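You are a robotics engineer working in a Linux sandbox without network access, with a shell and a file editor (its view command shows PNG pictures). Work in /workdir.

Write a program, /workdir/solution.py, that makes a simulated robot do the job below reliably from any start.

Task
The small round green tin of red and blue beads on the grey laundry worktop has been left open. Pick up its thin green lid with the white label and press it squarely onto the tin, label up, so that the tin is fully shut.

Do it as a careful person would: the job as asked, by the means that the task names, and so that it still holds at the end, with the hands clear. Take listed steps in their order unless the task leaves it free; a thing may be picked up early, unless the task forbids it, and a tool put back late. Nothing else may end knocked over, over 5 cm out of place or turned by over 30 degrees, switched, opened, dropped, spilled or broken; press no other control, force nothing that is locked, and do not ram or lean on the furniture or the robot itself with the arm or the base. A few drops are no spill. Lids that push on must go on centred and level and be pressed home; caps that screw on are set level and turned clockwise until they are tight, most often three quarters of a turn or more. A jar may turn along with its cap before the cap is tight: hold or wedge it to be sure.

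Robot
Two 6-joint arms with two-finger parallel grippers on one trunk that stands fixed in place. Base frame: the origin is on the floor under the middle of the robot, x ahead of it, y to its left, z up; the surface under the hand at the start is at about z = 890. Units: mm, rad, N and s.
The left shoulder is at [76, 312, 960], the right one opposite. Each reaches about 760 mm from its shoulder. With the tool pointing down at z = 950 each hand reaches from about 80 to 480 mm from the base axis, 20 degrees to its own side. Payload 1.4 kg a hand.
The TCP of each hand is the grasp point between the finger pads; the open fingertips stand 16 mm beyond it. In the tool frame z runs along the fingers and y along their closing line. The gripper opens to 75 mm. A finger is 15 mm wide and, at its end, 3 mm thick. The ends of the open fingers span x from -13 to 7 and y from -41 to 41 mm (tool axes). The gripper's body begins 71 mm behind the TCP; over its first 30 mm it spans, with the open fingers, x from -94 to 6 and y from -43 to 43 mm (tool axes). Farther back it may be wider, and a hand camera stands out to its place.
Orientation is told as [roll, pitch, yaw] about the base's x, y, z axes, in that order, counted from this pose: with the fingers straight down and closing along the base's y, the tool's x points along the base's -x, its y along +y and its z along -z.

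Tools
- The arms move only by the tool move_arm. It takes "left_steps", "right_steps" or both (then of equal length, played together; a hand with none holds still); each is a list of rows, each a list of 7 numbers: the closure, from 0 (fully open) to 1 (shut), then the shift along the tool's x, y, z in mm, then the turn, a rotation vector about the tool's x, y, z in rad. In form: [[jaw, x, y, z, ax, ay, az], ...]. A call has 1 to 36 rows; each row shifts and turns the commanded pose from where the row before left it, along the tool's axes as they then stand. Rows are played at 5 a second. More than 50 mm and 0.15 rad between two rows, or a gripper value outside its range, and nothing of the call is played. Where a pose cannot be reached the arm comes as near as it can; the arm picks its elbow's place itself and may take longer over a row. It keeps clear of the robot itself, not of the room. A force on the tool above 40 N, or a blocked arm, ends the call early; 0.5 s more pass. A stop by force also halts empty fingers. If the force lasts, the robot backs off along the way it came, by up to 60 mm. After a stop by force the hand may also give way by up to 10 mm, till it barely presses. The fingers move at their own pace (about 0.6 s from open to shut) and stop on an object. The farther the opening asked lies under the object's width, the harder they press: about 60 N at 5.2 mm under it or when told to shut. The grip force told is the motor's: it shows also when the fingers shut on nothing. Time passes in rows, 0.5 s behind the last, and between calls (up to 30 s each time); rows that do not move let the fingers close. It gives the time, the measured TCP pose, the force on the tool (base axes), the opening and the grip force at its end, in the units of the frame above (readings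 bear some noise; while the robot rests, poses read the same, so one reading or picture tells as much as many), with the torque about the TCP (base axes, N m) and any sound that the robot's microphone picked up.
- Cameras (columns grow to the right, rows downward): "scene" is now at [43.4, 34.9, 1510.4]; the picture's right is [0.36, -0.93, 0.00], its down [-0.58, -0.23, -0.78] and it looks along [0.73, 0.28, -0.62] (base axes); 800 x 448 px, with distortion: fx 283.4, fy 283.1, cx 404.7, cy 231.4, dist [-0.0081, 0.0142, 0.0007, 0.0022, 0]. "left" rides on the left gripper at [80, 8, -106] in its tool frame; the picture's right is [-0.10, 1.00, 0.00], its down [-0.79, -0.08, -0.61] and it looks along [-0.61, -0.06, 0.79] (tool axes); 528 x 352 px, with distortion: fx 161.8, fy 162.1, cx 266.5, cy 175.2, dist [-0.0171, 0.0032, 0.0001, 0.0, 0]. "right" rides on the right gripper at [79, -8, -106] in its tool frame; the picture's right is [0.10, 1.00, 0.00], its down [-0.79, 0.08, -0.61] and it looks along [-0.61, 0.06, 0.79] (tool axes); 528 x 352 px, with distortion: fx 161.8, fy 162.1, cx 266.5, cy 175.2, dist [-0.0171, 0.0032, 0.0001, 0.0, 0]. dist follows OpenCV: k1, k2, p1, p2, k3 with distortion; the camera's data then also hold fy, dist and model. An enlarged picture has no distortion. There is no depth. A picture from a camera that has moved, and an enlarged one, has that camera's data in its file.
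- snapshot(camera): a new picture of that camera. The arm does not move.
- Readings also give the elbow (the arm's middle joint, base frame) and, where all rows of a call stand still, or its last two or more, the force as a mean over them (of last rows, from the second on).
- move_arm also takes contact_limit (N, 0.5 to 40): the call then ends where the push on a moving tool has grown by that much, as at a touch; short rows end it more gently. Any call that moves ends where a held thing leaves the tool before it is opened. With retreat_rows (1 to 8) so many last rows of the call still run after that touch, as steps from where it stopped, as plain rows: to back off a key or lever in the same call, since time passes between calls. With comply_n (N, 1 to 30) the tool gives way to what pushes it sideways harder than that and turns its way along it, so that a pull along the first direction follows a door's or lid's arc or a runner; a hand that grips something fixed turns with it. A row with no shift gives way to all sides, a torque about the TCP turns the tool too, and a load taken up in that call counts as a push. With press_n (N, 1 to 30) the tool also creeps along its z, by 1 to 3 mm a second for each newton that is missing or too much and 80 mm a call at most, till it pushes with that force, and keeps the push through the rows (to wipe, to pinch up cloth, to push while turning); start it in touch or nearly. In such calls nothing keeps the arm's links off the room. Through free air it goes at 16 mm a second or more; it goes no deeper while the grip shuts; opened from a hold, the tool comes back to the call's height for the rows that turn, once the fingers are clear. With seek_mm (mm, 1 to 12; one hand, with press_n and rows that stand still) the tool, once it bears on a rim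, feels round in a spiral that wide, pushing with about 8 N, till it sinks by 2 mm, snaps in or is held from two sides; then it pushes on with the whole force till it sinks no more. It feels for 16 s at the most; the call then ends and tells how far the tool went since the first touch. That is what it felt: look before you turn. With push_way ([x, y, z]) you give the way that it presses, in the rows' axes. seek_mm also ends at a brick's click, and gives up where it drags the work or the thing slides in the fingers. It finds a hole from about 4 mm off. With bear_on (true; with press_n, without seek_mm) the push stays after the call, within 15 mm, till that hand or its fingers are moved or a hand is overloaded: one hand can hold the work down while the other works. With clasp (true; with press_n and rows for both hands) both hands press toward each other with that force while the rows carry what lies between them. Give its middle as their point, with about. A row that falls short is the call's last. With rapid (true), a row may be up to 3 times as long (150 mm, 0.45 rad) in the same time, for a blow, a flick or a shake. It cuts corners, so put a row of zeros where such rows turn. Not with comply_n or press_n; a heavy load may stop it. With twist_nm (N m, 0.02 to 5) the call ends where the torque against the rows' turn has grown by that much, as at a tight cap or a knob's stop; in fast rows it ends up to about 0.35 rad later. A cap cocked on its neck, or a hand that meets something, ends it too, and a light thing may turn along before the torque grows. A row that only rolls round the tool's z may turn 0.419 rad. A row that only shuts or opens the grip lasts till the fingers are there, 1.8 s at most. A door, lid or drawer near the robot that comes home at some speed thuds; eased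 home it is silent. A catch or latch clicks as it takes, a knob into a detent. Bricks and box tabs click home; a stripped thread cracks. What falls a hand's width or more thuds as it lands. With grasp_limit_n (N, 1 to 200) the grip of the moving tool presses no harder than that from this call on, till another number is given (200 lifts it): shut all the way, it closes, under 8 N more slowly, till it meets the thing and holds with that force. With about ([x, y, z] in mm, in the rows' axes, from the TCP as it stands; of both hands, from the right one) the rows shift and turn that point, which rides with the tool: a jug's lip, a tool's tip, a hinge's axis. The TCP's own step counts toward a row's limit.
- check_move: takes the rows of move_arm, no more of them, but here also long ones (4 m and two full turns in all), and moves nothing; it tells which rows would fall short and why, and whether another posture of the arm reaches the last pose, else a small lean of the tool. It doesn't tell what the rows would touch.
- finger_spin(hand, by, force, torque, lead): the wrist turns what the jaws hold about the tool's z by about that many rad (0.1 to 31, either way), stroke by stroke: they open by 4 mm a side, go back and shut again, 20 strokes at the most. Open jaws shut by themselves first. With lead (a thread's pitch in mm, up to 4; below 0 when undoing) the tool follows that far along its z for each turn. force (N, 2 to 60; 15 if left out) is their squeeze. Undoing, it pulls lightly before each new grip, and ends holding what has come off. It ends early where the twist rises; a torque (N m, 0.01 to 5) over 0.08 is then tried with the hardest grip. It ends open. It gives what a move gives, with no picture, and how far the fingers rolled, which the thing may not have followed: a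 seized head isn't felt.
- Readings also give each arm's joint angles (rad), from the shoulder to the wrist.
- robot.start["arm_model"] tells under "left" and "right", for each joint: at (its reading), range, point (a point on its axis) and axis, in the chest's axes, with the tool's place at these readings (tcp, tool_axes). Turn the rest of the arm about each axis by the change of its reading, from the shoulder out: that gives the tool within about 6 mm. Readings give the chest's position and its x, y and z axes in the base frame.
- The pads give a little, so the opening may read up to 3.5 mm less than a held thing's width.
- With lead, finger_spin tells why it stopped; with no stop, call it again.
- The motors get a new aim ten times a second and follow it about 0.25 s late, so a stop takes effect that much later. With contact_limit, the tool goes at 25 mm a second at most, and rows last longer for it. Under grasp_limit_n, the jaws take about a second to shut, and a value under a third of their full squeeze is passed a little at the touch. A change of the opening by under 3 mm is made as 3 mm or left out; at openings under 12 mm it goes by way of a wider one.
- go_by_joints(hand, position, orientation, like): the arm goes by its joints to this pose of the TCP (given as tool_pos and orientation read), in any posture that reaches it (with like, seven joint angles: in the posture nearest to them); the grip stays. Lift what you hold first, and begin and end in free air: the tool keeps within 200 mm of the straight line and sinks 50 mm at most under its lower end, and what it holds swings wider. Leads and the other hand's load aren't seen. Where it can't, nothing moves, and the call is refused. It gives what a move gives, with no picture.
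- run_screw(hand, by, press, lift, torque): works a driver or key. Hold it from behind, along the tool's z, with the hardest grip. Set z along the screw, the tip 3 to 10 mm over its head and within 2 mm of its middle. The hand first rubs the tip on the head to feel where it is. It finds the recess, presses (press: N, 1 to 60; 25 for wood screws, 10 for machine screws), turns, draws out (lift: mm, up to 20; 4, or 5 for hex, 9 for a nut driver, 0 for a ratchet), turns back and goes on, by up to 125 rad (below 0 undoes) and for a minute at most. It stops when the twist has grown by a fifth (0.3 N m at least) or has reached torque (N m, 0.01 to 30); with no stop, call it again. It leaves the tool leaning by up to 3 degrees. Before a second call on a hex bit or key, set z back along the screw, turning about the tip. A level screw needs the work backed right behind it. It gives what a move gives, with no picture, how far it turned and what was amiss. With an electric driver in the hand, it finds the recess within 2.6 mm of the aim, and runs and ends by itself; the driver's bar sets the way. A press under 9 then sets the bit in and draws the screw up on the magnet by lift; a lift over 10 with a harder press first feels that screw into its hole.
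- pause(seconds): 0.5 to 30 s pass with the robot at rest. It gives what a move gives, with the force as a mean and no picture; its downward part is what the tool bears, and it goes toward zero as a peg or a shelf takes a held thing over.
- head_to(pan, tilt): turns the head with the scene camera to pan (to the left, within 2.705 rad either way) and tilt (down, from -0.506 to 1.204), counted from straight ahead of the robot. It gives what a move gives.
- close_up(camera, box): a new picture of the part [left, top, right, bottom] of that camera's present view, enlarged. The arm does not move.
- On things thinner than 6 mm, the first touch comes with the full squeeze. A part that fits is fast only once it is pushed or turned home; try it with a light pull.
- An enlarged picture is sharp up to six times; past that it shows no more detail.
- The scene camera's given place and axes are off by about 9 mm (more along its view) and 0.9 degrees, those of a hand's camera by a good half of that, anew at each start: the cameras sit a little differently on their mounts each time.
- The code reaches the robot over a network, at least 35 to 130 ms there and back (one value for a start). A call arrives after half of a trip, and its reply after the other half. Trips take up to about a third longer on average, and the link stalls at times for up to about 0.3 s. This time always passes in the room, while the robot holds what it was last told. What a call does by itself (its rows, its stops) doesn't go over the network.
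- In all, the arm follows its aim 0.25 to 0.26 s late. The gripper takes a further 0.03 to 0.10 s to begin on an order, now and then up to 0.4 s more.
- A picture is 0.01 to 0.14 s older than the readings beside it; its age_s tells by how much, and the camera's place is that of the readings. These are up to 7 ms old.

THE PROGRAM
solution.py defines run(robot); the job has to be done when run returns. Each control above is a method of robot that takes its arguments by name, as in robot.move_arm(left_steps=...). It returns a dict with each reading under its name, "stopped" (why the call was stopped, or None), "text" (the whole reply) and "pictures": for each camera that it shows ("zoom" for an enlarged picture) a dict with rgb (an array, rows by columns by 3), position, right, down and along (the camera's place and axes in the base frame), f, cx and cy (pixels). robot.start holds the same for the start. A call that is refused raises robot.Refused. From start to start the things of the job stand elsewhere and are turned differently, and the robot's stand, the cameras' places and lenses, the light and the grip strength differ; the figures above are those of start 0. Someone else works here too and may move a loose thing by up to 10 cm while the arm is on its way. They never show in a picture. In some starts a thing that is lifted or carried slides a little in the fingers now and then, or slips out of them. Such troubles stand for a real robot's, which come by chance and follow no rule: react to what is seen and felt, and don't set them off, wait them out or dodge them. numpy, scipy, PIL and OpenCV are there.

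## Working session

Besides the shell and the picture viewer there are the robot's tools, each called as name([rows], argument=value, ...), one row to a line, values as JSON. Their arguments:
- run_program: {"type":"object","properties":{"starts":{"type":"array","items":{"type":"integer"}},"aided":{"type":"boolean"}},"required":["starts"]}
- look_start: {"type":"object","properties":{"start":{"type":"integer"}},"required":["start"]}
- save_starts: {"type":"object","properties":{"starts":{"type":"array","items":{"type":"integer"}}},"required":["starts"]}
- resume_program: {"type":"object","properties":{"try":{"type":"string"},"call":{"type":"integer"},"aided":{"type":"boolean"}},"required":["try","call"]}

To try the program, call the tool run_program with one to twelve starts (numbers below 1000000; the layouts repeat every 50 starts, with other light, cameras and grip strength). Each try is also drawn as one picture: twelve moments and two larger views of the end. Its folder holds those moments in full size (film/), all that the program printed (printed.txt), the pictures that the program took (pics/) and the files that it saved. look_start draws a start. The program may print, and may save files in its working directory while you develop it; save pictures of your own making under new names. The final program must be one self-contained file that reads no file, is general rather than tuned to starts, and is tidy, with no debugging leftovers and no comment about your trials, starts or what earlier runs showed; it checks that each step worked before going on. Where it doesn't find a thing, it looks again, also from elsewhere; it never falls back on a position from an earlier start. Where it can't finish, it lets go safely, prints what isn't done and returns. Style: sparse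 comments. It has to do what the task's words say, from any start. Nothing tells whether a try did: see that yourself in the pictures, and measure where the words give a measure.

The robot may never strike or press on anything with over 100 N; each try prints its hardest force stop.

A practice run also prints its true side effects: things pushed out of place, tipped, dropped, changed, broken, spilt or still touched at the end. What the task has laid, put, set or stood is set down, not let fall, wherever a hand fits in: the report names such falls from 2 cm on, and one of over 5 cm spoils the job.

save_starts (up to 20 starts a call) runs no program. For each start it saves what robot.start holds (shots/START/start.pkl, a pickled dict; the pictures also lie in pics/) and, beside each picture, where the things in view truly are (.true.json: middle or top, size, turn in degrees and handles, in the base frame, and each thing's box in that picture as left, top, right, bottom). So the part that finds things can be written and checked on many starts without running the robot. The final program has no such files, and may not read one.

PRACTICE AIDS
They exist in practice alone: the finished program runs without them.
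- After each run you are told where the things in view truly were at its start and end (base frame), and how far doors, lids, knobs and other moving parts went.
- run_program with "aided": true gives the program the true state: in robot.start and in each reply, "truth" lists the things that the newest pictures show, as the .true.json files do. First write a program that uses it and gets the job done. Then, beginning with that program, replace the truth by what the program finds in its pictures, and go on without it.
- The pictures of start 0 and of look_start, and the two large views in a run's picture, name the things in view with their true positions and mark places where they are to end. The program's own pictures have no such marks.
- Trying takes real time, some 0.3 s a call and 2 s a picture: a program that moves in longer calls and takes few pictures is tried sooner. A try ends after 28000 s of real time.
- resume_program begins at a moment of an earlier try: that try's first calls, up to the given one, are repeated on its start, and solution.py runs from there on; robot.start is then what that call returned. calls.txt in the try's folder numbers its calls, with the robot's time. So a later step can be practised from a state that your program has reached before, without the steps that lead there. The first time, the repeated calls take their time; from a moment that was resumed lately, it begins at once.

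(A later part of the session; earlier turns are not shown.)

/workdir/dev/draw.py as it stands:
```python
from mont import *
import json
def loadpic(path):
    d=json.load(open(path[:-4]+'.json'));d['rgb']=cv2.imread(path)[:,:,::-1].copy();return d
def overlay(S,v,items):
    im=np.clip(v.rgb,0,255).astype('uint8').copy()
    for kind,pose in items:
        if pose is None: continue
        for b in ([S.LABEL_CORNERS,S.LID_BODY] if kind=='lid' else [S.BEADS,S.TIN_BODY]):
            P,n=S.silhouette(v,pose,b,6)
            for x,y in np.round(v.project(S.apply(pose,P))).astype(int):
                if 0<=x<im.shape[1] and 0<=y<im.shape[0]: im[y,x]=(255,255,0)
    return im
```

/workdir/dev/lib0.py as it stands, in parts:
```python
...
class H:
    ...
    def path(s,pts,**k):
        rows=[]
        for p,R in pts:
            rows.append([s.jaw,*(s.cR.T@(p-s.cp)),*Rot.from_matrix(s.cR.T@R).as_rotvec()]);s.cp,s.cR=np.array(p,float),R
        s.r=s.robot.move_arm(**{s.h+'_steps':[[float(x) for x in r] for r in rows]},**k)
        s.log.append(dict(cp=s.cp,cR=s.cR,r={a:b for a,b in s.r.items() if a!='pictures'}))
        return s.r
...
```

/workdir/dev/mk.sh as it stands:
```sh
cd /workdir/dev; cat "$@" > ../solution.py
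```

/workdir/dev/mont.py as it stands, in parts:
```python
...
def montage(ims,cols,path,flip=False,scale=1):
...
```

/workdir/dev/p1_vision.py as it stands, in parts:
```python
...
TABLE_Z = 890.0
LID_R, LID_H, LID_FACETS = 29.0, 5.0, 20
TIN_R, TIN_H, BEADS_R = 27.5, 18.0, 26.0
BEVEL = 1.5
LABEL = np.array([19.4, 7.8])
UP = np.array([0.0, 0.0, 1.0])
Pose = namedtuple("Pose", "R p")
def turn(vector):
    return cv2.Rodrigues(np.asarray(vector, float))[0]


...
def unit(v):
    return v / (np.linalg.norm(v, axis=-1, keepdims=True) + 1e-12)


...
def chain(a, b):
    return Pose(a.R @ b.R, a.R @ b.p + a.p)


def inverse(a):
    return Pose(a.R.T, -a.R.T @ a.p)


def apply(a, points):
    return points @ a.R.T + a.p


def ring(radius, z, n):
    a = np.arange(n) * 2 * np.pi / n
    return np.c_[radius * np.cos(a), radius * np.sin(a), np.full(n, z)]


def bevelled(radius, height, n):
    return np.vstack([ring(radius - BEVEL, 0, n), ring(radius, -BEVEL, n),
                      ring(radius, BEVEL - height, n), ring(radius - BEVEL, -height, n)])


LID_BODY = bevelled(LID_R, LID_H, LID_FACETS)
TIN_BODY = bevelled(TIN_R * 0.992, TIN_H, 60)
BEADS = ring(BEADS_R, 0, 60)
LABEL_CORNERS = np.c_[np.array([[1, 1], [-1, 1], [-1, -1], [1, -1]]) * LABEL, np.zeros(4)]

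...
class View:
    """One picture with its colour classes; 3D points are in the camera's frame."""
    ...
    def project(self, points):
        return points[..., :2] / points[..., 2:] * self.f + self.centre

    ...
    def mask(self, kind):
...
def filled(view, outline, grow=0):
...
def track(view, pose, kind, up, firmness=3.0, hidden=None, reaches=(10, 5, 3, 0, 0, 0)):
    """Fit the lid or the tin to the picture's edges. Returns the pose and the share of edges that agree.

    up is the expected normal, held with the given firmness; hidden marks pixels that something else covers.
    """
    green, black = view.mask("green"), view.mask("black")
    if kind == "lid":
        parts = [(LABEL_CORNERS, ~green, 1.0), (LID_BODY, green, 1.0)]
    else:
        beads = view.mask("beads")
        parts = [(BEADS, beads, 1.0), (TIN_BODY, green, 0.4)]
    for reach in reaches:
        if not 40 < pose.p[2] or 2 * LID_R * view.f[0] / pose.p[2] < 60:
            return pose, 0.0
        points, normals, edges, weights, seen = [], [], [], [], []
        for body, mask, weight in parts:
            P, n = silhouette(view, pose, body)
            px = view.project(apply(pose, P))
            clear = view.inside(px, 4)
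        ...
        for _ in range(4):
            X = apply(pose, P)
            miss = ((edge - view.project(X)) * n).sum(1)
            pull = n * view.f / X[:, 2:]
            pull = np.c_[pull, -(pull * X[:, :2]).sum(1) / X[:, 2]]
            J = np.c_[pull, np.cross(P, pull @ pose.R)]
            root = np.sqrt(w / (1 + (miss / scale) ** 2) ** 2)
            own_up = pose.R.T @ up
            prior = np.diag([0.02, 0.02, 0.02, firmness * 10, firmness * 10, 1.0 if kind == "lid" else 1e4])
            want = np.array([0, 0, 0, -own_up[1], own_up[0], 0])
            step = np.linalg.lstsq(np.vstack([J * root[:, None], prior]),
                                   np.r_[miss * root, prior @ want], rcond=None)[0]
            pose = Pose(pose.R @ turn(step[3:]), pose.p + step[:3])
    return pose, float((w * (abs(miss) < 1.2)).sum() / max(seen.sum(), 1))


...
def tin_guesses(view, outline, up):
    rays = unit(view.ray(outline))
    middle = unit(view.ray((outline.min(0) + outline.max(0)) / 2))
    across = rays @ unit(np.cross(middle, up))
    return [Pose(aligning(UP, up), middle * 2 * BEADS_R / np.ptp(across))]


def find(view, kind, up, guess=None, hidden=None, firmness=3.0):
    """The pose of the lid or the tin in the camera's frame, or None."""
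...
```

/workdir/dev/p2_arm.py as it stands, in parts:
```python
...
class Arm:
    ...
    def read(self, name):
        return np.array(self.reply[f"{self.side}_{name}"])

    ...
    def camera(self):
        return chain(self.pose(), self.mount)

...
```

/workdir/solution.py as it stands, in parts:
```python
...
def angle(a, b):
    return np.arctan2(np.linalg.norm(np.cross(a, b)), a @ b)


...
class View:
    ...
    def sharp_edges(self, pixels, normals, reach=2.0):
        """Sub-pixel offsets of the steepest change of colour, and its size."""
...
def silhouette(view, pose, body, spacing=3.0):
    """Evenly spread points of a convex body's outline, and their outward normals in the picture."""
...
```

run_program(starts=[4], aided=true)

```text
start 4: the program ran to its end; ended at 207 s after 234 calls; force stops 0; side effects: none; picture: runs/014_start4/film.png
truly, at the start (base frame, mm): small notions tin middle [628.0, 6.0, 899.0], turned 97.0 degrees; thimble middle [517.0, -200.0, 900.0], turned 90.0 degrees; sock middle [547.0, 395.0, 895.0], its own corners (two of the hem, then the upper outer ends) [[699.0, 513.0, 899.0], [497.0, 470.0, 892.0], [432.0, 232.0, 893.0], [511.0, 218.0, 894.0]], the middle of its top edge [576.0, 438.0, 892.0], 100% lying open; laundry capsule middle [795.0, -183.0, 898.0], turned 151.0 degrees; laundry capsule middle [793.0, -122.0, 899.0], turned 131.0 degrees; washing machine program dial middle [296.0, -95.0, 776.0], turned to -0.0 degrees (shut 0.0, open 315.0); notions tin lid middle [470.0, 70.0, 892.0], turned 90.0 degrees; laundry capsule middle [800.0, -57.0, 898.0], turned 111.0 degrees; laundry capsule middle [793.0, 0.0, 899.0], turned 90.0 degrees
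truly, at the end (base frame, mm): small notions tin middle [628.0, 6.0, 899.0], turned 97.0 degrees; notions tin lid middle [470.0, 70.0, 892.0], turned 90.0 degrees; thimble middle [517.0, -200.0, 900.0], turned 90.0 degrees; washing machine soap drawer middle [387.0, 86.0, 770.0], slid to 0.0 (shut 0.0, open 200.0); washing machine program dial middle [296.0, -95.0, 776.0], turned to -0.0 degrees (shut 0.0, open 315.0); sock middle [547.0, 395.0, 895.0], its own corners (two of the hem, then the upper outer ends) [[699.0, 513.0, 899.0], [497.0, 470.0, 892.0], [432.0, 232.0, 893.0], [511.0, 218.0, 894.0]], the middle of its top edge [576.0, 438.0, 892.0], 100% lying open; washing machine power button middle [304.0, -250.0, 760.0], slid to -0.0 (shut 0.0, open 2.0); washing machine start button middle [304.0, -355.0, 760.0], slid to -0.0 (shut 0.0, open 2.0); laundry capsule middle [793.0, 0.0, 899.0], turned 90.0 degrees; laundry capsule middle [795.0, -183.0, 898.0], turned 151.0 degrees; washer water valve middle [795.0, 120.0, 1078.0], turned to 0.0 degrees (shut 0.0, open 90.0); laundry capsule middle [800.0, -57.0, 898.0], turned 111.0 degrees; laundry capsule middle [793.0, -122.0, 899.0], turned 131.0 degrees
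truly, parts that move: washing machine program dial turns from 0 (shut) to 315 (open) degrees: -0 at the start, -0 to -0 on the way, -0 at the end; washing machine soap drawer slides from 0 (shut) to 200 (open) mm: 0 at the start, 0 to 0 on the way, 0 at the end; washer water valve turns from 0 (shut) to 90 (open) degrees: 0 at the start, 0 to 0 on the way, 0 at the end; washing machine power button slides from 0 (shut) to 2 (open) mm: -0 at the start, -0 to -0 on the way, -0 at the end; washing machine start button slides from 0 (shut) to 2 (open) mm: -0 at the start, -0 to -0 on the way, -0 at the end
2 4:13.2 2:9.8 0:11.7 -2:0.2 -4:-1.3 -6:-0.8 -8:-0.5 -10:-0.5 -12:-0.4 -14:-9.1 -16:-9.0 -18:-9.0 -16:-9.2 -14:-11.6 -12:-11.6 -10:-12.4 -8:-6.4 -6:-6.4 -4:-6.9 -2:-1.8 0:-1.5 
  all [-0.   1.4  5.1 -1.5 -0.  -0. ]
joint 4 2:0.2 4:-0.7 6:-0.7 8:-0.3 10:2.1 12:2.2 14:9.7 12:9.1 10:9.1 8:4.2 6:5.2 4:4.3 2:5.1 0:5.0 -2:-10.2 -4:-7.8 -6:-8.0 -8:-8.0 -10:-8.0 -12:-7.8 -14:-6.9 -12:-7.4 -10:-7.4 -8:-7.4 -6:-7.0 -4:-6.8 -2:-6.8 0:-6.8 
  all [-1.7  0.5  1.8  1.6 -6.8  0.2]
[-0.1 -0.4  1.  -0.5 -0.1 -0.1]
[-0.1 -0.4  1.3 -0.9 -0.1 -0.1]
[ 0.   0.1  0.3 -0.4 -0.   0. ]
[-0.2 -0.   0.8 -0.8 -0.1 -0.2]
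____________________________________________________________________________________________________________________________________________________________________________________________________________________________________________________________________________________________________________________________________________________________________________________________________________________________________________________________________________________________________________________________________________________________________________________________________________________________________________________________________________________________________________________________________________________________________________________________________________________________________________________________________________________________________________________________________________________________________________________________________________________________________________________________________________________________________________________________________________________________________________________________________________________________________________________________________________________________________________________________________________________________________________________________________________________________________________________________________________________________________________________________________________________________________________________________________________________________________________________________________________________________________________________________________________________________________________________________________________________________________________________________________________________________________________________________________________________________________________
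```

```bash
cd /workdir; grep -v '^___\|^left\|^right\|^chest' runs/014_start4/printed.txt | cut -c1-900
```

```text
(np.float64(639.577985862553), 'left') 43.23955241390066
mount [-2.1  2.   5.9] 0.5
q [ 496.6  302.1 1704.9  455.7 1573.    -3.5] [2.5 0.9 8.3 3.5 3.1 2. ] [ -1.  -11.5  -0.2  -8.4  -0.   -0.6]
joint 0 1:-0.0 2:0.9 3:2.2 4:1.9 5:2.0 6:3.2 7:5.5 8:7.8 9:6.9 10:7.8 9:7.6 8:7.9 7:7.8 6:7.0 5:5.9 4:2.6 3:3.4 2:2.6 1:2.6 0:2.6 -1:2.1 -2:0.9 -3:1.5 -4:1.3 -5:1.3 -6:0.6 -7:-1.5 -8:-1.8 -9:-1.8 -10:-5.7 -9:-5.7 -8:-4.1 -7:-4.7 -6:-3.3 -5:-3.6 -4:-3.6 -3:-0.9 -2:-0.9 -1:-0.1 0:0.2 
  all [ 0.2 -2.4  2.5 -2.1  2.   2.5]
joint 1 2:0.0 4:0.4 6:-0.2 8:0.1 10:2.4 12:2.5 14:0.8 16:4.4 18:4.7 20:16.4 22:16.8 24:16.6 26:17.9 28:18.2 30:18.3 32:19.2 30:19.3 28:18.6 26:18.8 24:19.2 22:20.3 20:19.5 18:18.1 16:19.0 14:18.2 12:18.8 10:18.7 8:18.1 6:14.7 4:12.7 2:12.2 0:12.1 -2:4.5 -4:4.5 -6:4.5 -8:3.6 -10:4.1 -12:4.1 -14:-4.6 -16:-4.6 -18:-6.7 -20:-10.6 -22:-10.4 -24:-14.6 -26:-14.1 -28:-17.6 -30:-19.5 -32:-18.4 -30:-19.8 -28:-20.0 -26:-19.7 -24:-19.7 -22:-19.8 -20:-19.9 -18:-19.4 -16:-19.3 -14:-18.3 -12:-19.5 -10:-19.4 -8:-18.5 -6:-15.8 -4:-15.8 -2:-15.5 0:-15.5 
  all [  1.1 -15.5  -0.6  -0.9  -1.2  -1.4]
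joint 2 2:-0.9 4:-0.6 6:-0.6 8:4.2 10:10.9 12:13.2 14:11.2 16:15.3 18:15.5 20:18.2 22:20.8 24:24.5 22:25.0 20:24.8 18:23.9 16:23.3 14:22.5 12:15.0 10:15.2 8:13.6 6:13.3 4:12.1 2:12.1 0:7.8 -2:3.7 -4:-1.8 -6:1.4 -8:0.6 -10:-3.1 -12:-10.0 -14:-11.8 -16:-12.1 -18:-17.3 -20:-19.2 -22:-20.3 -24:-21.6 -22:-22.0 -20:-22.3 -18:-21.5 -16:-21.2 -14:-16.5 -12:-14.8 -10:-14.4 -8:-11.5 -6:-6.9 -4:-7.1 -2:-4.1 0:-6.2 
  all [ 2.5 10.3 -6.2  0.9  3.6  1.9]
joint 3 2:-0.1 4:-0.4 6:-1.9 8:1.1 10:3.3 12:3.7 14:2.4 16:14.5 18:14.4 16:18.9 14:15.5 12:15.6 10:16.1 8:17.1 6:12.2 4:13.2 2:9.8 0:11.7 -2:0.2 -4:-1.3 -6:-0.8 -8:-0.5 -10:-0.5 -12:-0.4 -14:-9.1 -16:-9.0 -18:-9.0 -16:-9.2 -14:-11.6 -12:-11.6 -10:-12.4 -8:-6.4 -6:-6.4 -4:-6.9 -2:-1.8 0:-1.5 
  all [-0.   1.4  5.1 -1.5 -0.  -0. ]
joint 4 2:0.2 4:-0.7 6:-0.7 8:-0.3 10:2.1 12:2.2 14:9.7 12:9.1 10:9.1 8:4.2 6:5.2 4:4.3 2:5.1 0:5.0 -2:-10.2 -4:-7.8 -6:-8.0 -8:-8.0 -10:-8.0 -12:-7.8 -14:-6.9 -12:-7.4 -10:-7.4 -8:-7.4 -6:-7.0 -4:-6.8 -2:-6.8 0:-6.8 
  all [-1.7  0.5  1.8  1.6 -6.8  0.2]
[-0.1 -0.4  1.  -0.5 -0.1 -0.1]
[-0.1 -0.4  1.3 -0.9 -0.1 -0.1]
[ 0.   0.1  0.3 -0.4 -0.   0. ]
[-0.2 -0.   0.8 -0.8 -0.1 -0.2]
```

```bash
cd /workdir/dev; cat an6.py; cat mont.py; python - <<'EOF'
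import glob
from draw import *
fs=sorted(glob.glob('/workdir/runs/013_start3/pics/*_zoom.png'));print(len(fs),[f[-12:-9] for f in fs[:30]])
ims=[cv2.resize(np.clip(255*(loadpic(fs[i])['rgb']/255.)**.65,0,255).astype('uint8'),None,fx=1.5,fy=1.5,interpolation=cv2.INTER_CUBIC) for i in (12,14,18,20)]
montage(ims,2,'/workdir/pics/a.png',flip=True,scale=1)
EOF
```

```text
import sys,glob,pickle
from draw import *
sys.path.insert(0,'/workdir')
import solution as S
from solution import *
class Rb: pass
def armfor(s,h):
    r=Rb();r.start=pickle.load(open(f'../shots/{s}/start.pkl','rb'));return Arm(r,h)
if __name__=='__main__':
  fs=sorted(glob.glob('../runs/006_start9/pics/*_zoom.png'))
  a=armfor(9,'left');v=View(loadpic(fs[1]))
  tips = apply(inverse(a.mount), TIP_NEAR + np.outer([-0.5, 0.5], [0, TIP_SPAN, 0]))
  print(v.project(tips),fingertips(v,v.project(tips)))
  m=v.mask('black')
  montage([v.rgb.clip(0,255).astype('uint8'),np.dstack([m*255,v.mask('green')*255,v.mask('beads')*255]).astype('uint8')],2,'../pics/a.png')
import cv2,numpy as np
def montage(ims,cols,path,flip=False,scale=1):
    ims=[cv2.resize(i,None,fx=scale,fy=scale,interpolation=cv2.INTER_AREA) if scale!=1 else i for i in ims]
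    h=max(i.shape[0] for i in ims);w=max(i.shape[1] for i in ims)
    M=np.zeros((h*((len(ims)+cols-1)//cols),w*cols,3),np.uint8)
    for k,i in enumerate(ims):
        if flip:i=i[::-1,::-1]
        M[k//cols*h:k//cols*h+i.shape[0],k%cols*w:k%cols*w+i.shape[1]]=i
    cv2.imwrite(path,M[:,:,::-1])
112 ['005', '011', '017', '024', '030', '033', '036', '039', '043', '047', '054', '055', '061', '062', '069', '070', '073', '074', '080', '081', '086', '087', '089', '090', '093', '094', '099', '100', '106', '107']
```

View /workdir/pics/a.png

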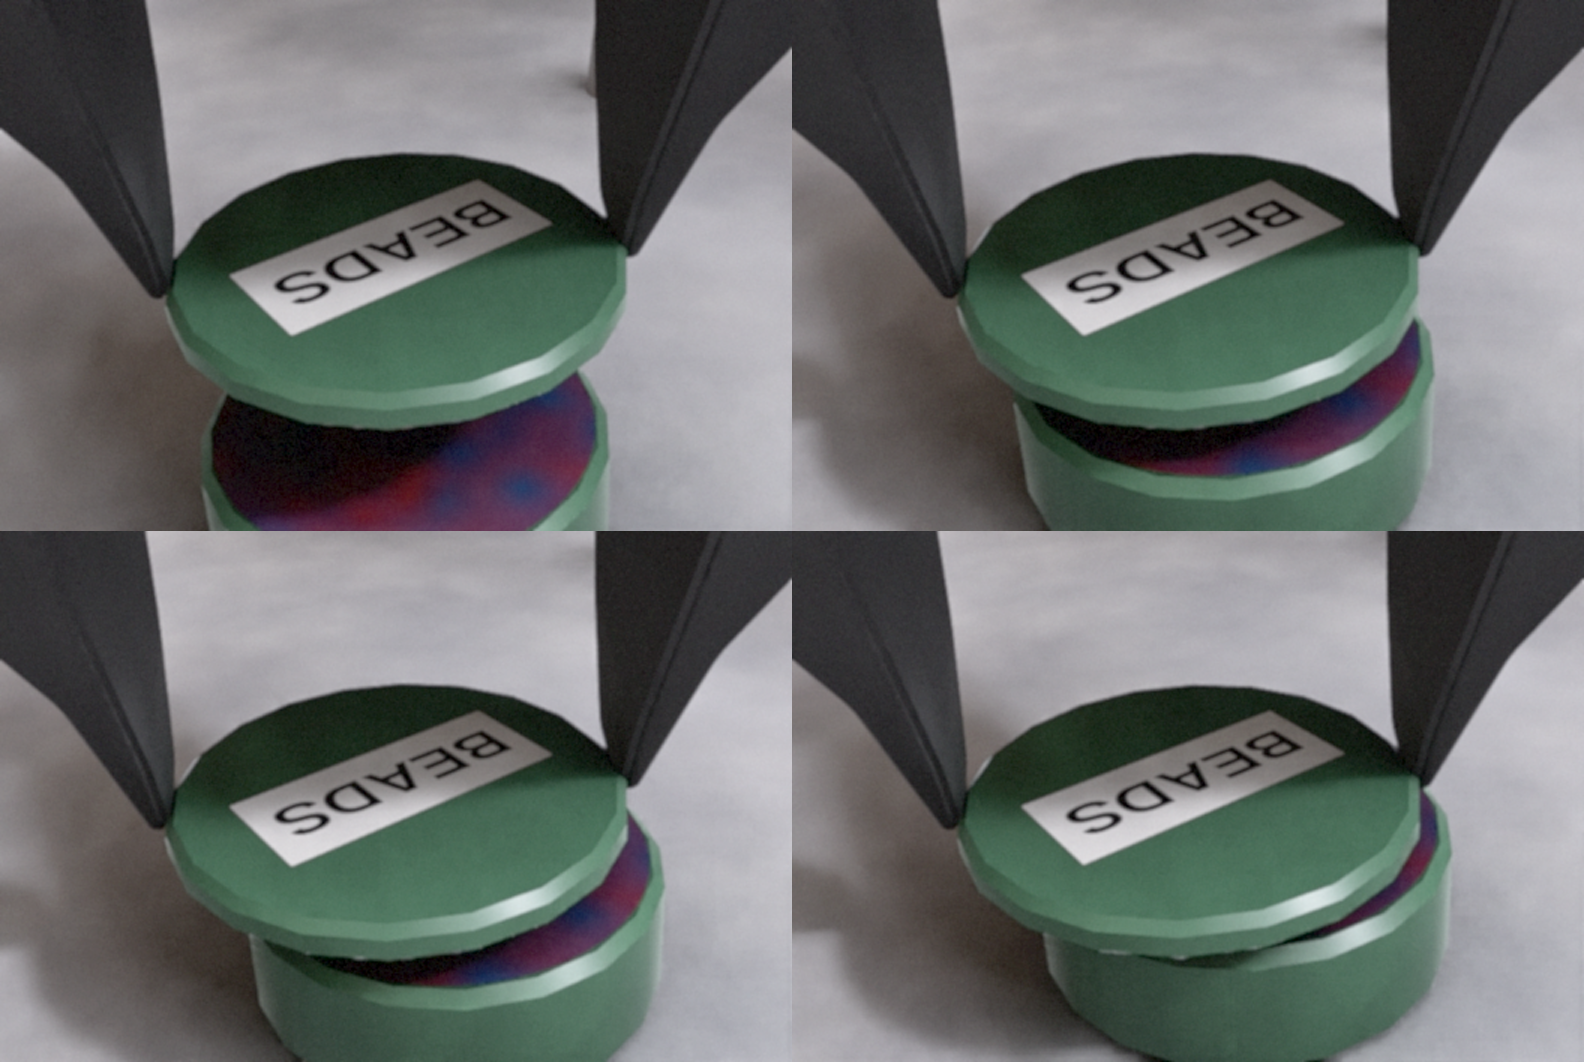

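```bash
cd /workdir/dev; python - <<'EOF'
s=open('p1_vision.py').read()
s=s.replace("LID_R, LID_H, LID_FACETS = 29.0, 5.0, 20\nTIN_R, TIN_H, BEADS_R = 27.5, 18.0, 26.0\nBEVEL = 1.5","LID_R, LID_H = 29.0, 5.0\nTIN_R, TIN_H = 27.5, 18.0\nBEVEL, FACETS = 1.5, 20")
s=s.replace('''def ring(radius, z, n):
    a = np.arange(n) * 2 * np.pi / n
    return np.c_[radius * np.cos(a), radius * np.sin(a), np.full(n, z)]


def bevelled(radius, height, n):
    return np.vstack([ring(radius - BEVEL, 0, n), ring(radius, -BEVEL, n),
                      ring(radius, BEVEL - height, n), ring(radius - BEVEL, -height, n)])


LID_BODY = bevelled(LID_R, LID_H, LID_FACETS)
TIN_BODY = bevelled(TIN_R * 0.992, TIN_H, 60)
BEADS = ring(BEADS_R, 0, 60)
''','''def ring(radius, z):
    a = np.arange(FACETS) * 2 * np.pi / FACETS
    return np.c_[radius * np.cos(a), radius * np.sin(a), np.full(FACETS, z)]


def bevelled(radius, height):
    return np.vstack([ring(radius - BEVEL, 0), ring(radius, -BEVEL),
                      ring(radius, BEVEL - height), ring(radius - BEVEL, -height)])


LID_BODY, TIN_BODY = bevelled(LID_R, LID_H), bevelled(TIN_R, TIN_H)
BEADS = TIN_BODY[:FACETS]
''')
s=s.replace("2 * BEADS_R / np.ptp","2 * (TIN_R - BEVEL) / np.ptp")
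s=s.replace('''        beads = view.mask("beads")
        parts = [(BEADS, beads, 1.0), (TIN_BODY, green, 0.4)]''','''        parts = [(BEADS, view.mask("beads") | black, 1.0), (TIN_BODY, green, 0.4)]''')
s=s.replace('1.0 if kind == "lid" else 1e4])','1.0 if reach == 0 or kind == "lid" else 1e4])')
open('p1_vision.py','w').write(s)
EOF
sh mk.sh p1_vision.py p2_arm.py
cat > an10.py <<'EOF'
import sys,glob
from draw import *
sys.path.insert(0,'/workdir')
import solution as S
from solution import *
np.set_printoptions(linewidth=200,suppress=True,precision=1)
fs=sorted(glob.glob('/workdir/runs/013_start3/pics/*_zoom.png'))
v=View(loadpic(fs[8]));lid=find(v,'lid',v.camera.R.T@UP);held=lid;up=v.camera.R@lid.R[:,2]
v=View(loadpic(fs[9]));hid=filled(v,v.project(apply(held,LID_BODY)),3);tin=chain(v.camera,find(v,'tin',v.camera.R.T@up,hidden=hid));print(tin.p,find.share)
ims=[]
for i in range(10,70,2):
    v=View(loadpic(fs[i]));held=find(v,'lid',held.R[:,2],held)
    v=View(loadpic(fs[i+1]));hid=filled(v,v.project(apply(held,LID_BODY)),3)
    g=chain(inverse(v.camera),tin);res=[]
    for y in (0,6,12):
        p,sh=track(v,Pose(g.R@turn([0,0,np.radians(y)]),g.p),'tin',g.R[:,2],10,hid);res.append((sh,p))
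    sh,p=max(res,key=lambda x:x[0]);t=chain(v.camera,p);ray=unit(t.p-v.camera.p);d=t.p-tin.p
    print(i,'h',round((chain(v.camera,held).p-t.p)@up-5,1),np.round([r[0] for r in res],2).tolist(),'ray',round(d@ray,1),'rest',d-ray*(d@ray),'yaw',round(np.degrees(np.arctan2(t.R[1,0],t.R[0,0]))%18,1))
    if i in (10,12,14,16,18,20): ims.append(overlay(S,v,[('tin',p)]))
montage(ims,3,'/workdir/pics/a.png',flip=True)
EOF
python an10.py
```

```text
[450.9 -58.1 916.8] 0.6515043828476664
10 h 26.7 [0.7, 0.51, 0.71] ray 0.0 rest [ 0.9  1.3 -0.3] yaw 8.2
12 h 20.2 [0.73, 0.54, 0.71] ray -0.2 rest [ 1.1  1.2 -0.1] yaw 9.6
14 h 7.5 [0.79, 0.56, 0.78] ray -1.8 rest [ 1.9  2.3 -0.5] yaw 8.7
16 h 3.2 [0.76, 0.6, 0.79] ray -4.2 rest [ 2.6  2.6 -0.2] yaw 8.9
18 h 4.7 [0.8, 0.63, 0.81] ray -4.0 rest [ 2.2  2.5 -0.6] yaw 8.7
20 h 0.8 [0.73, 0.59, 0.73] ray -5.3 rest [ 1.8  2.2 -0.8] yaw 8.7
22 h -0.8 [0.6, 0.5, 0.61] ray -5.0 rest [ 2.   2.7 -1.1] yaw 8.2
24 h -0.8 [0.6, 0.49, 0.61] ray -4.7 rest [ 1.6  2.9 -1.8] yaw 8.3
26 h 12.7 [0.78, 0.57, 0.79] ray -1.4 rest [ 0.9  1.5 -0.7] yaw 8.4
28 h 8.7 [0.79, 0.6, 0.78] ray -1.9 rest [ 0.3  0.3 -0. ] yaw 8.5
30 h 4.2 [0.77, 0.59, 0.77] ray -3.9 rest [ 0.6  0.6 -0. ] yaw 8.8
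32 h 6.5 [0.79, 0.58, 0.78] ray -2.5 rest [ 2.1  2.1 -0.1] yaw 8.7
34 h 6.7 [0.77, 0.58, 0.78] ray -2.1 rest [ 1.1  2.2 -1.4] yaw 8.4
36 h -1.6 [0.6, 0.49, 0.55] ray -6.2 rest [ 2.5  3.1 -0.9] yaw 12.5
38 h -0.9 [0.53, 0.54, 0.54] ray -5.1 rest [ 1.5  2.8 -1.8] yaw 0.8
40 h 14.1 [0.81, 0.57, 0.8] ray -1.0 rest [ 0.9  1.7 -0.9] yaw 8.4
42 h 11.4 [0.8, 0.6, 0.8] ray -1.8 rest [0.5 0.4 0. ] yaw 8.5
44 h 8.9 [0.79, 0.59, 0.78] ray -1.5 rest [ 0.3  0.4 -0.1] yaw 8.5
46 h 1.0 [0.76, 0.61, 0.76] ray -5.0 rest [ 1.   0.9 -0. ] yaw 9.0
48 h 0.3 [0.56, 0.53, 0.52] ray -5.0 rest [ 1.5  1.6 -0.2] yaw 10.4
50 h 2.9 [0.54, 0.52, 0.54] ray -0.0 rest [ 0.2  1.6 -1.6] yaw 11.8
52 h 2.8 [0.55, 0.43, 0.52] ray 0.1 rest [-0.3  1.9 -2.5] yaw 12.0
54 h 12.4 [0.8, 0.57, 0.79] ray -1.5 rest [ 0.4  0.4 -0. ] yaw 8.4
56 h 11.2 [0.78, 0.59, 0.79] ray -1.7 rest [ 0.1  0.3 -0.2] yaw 8.3
58 h 6.7 [0.77, 0.59, 0.77] ray -2.2 rest [ 0.5  0.7 -0.2] yaw 8.5
60 h 3.3 [0.78, 0.61, 0.78] ray -5.2 rest [1.7 1.6 0. ] yaw 9.1
62 h 2.3 [0.58, 0.51, 0.54] ray -4.5 rest [ 2.7  2.7 -0.1] yaw 11.9
64 h -0.9 [0.56, 0.54, 0.56] ray -4.9 rest [ 2.1  2.8 -0.9] yaw 9.0
66 h -1.2 [0.53, 0.4, 0.53] ray -4.9 rest [ 2.   3.1 -1.5] yaw 8.5
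68 h 18.6 [0.81, 0.54, 0.81] ray -0.5 rest [ 1.7  2.3 -0.7] yaw 8.4
```

View /workdir/pics/a.png

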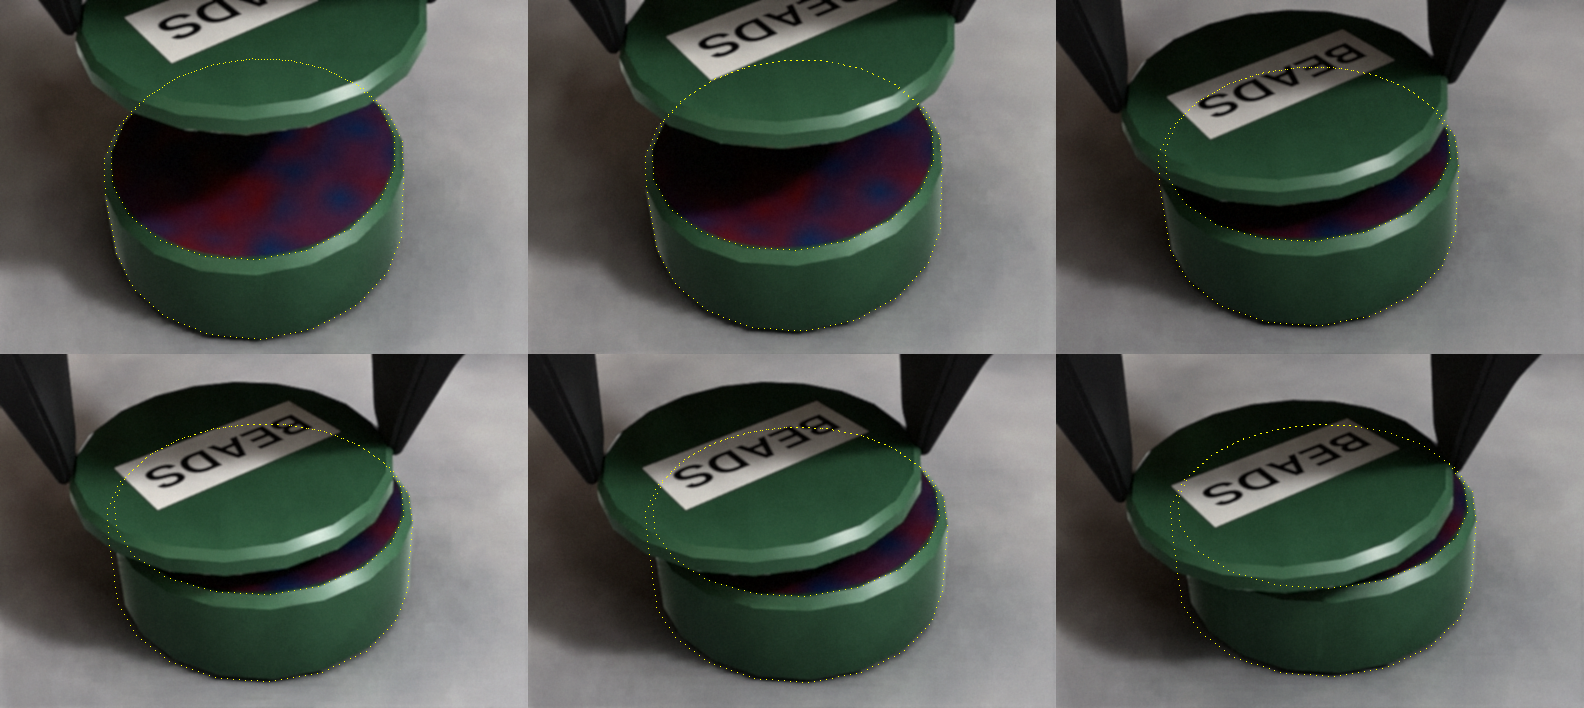

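```bash
cd /workdir/dev; cat > an11.py <<'EOF'
import sys,glob
from draw import *
sys.path.insert(0,'/workdir')
import solution as S
from solution import *
np.set_printoptions(linewidth=200,suppress=True,precision=1)
fs=sorted(glob.glob('/workdir/runs/013_start3/pics/*_zoom.png'))
v=View(loadpic(fs[8]));lid=find(v,'lid',v.camera.R.T@UP);held=lid;up=v.camera.R@lid.R[:,2]
v=View(loadpic(fs[11]));hid=filled(v,v.project(apply(held,LID_BODY)),3);p=find(v,'tin',v.camera.R.T@up,hidden=hid)
print(np.degrees(angle(p.R[:,2],v.camera.R.T@up)),find.share,p.p,v.f)
for b in (BEADS,TIN_BODY):
    P,n=silhouette(v,p,b,14);px=v.project(apply(p,P));o,c=v.sharp_edges(px,n,4)
    print(' '.join(f'({x[0]:.0f},{x[1]:.0f},z{q[2]:.0f}):{a:.1f}' for x,q,a in zip(px,P,o) if not hid[int(x[1]),int(x[0])]))
im=np.clip(255*(v.rgb/255.)**.65,0,255).astype('uint8');k=4
im=cv2.resize(im,None,fx=k,fy=k,interpolation=cv2.INTER_CUBIC)
for x,y in (v.project(apply(p,TIN_BODY))+.5)*k-.5: cv2.circle(im,(int(round(x)),int(round(y))),2,(255,255,0),-1)
montage([im[:1100,400:1800]],1,'/workdir/pics/a.png',flip=True)
EOF
python an11.py
```

```text
0.5008496267128606 0.7091668498571114 [  0.6 -41.1 149.7] [816.2 816.2]
(404,230,z0):-0.8 (151,250,z0):0.6 (144,239,z0):0.1 (137,226,z0):4.5 (133,213,z0):0.3 (133,199,z0):-0.4 (133,184,z0):0.2 (139,172,z0):-0.9 (145,158,z0):-0.9 (153,148,z0):-0.1 (163,138,z0):0.0 (174,127,z0):-0.5 (186,120,z0):0.0 (199,114,z0):-0.2 (211,108,z0):-0.1 (225,103,z0):0.4 (239,100,z0):0.5 (253,97,z0):0.1 (267,95,z0):0.1 (281,95,z0):0.8 (295,96,z0):0.3 (309,96,z0):0.4 (323,98,z0):0.6 (337,103,z0):-1.0 (350,107,z0):-1.2 (364,112,z0):-2.8 (375,120,z0):-1.3 (387,129,z0):-0.9 (398,138,z0):0.7 (405,150,z0):0.9 (412,163,z0):0.5 (415,176,z0):0.4 (416,190,z0):0.1 (415,204,z0):0.0 (409,218,z0):-0.3
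(423,194,z-2):0.2 (418,207,z-2):-4.1 (412,220,z-2):-4.2 (404,232,z-2):-2.1 (152,253,z-2):-1.2 (141,243,z-2):-4.1 (135,231,z-2):0.4 (128,218,z-2):0.1 (125,205,z-2):0.4 (124,191,z-2):0.1 (124,176,z-2):-1.1 (124,162,z-6):-2.1 (125,148,z-9):-3.0 (125,134,z-12):-4.0 (126,120,z-16):-3.9 (130,107,z-16):-0.5 (135,94,z-16):-0.1 (140,81,z-16):0.1 (150,71,z-16):0.0 (159,60,z-16):-0.1 (169,49,z-16):-0.5 (181,43,z-16):3.3 (193,36,z-16):2.6 (206,29,z-16):-0.6 (219,24,z-16):3.0 (233,21,z-16):2.1 (246,18,z-16):3.1 (260,15,z-16):2.0 (274,15,z-16):3.3 (289,16,z-16):3.0 (303,17,z-16):3.0 (317,19,z-16):3.8 (330,24,z-16):4.5 (343,29,z-16):4.5 (356,34,z-16):4.5 (368,42,z-16):3.2 (379,51,z-16):2.7 (389,60,z-16):-0.1 (397,72,z-16):0.3 (404,84,z-16):0.5 (410,97,z-16):0.2 (413,110,z-14):0.6 (415,123,z-10):0.7 (418,137,z-7):0.9 (421,152,z-3):-2.0 (422,166,z-2):0.1 (423,180,z-2):-0.1
```

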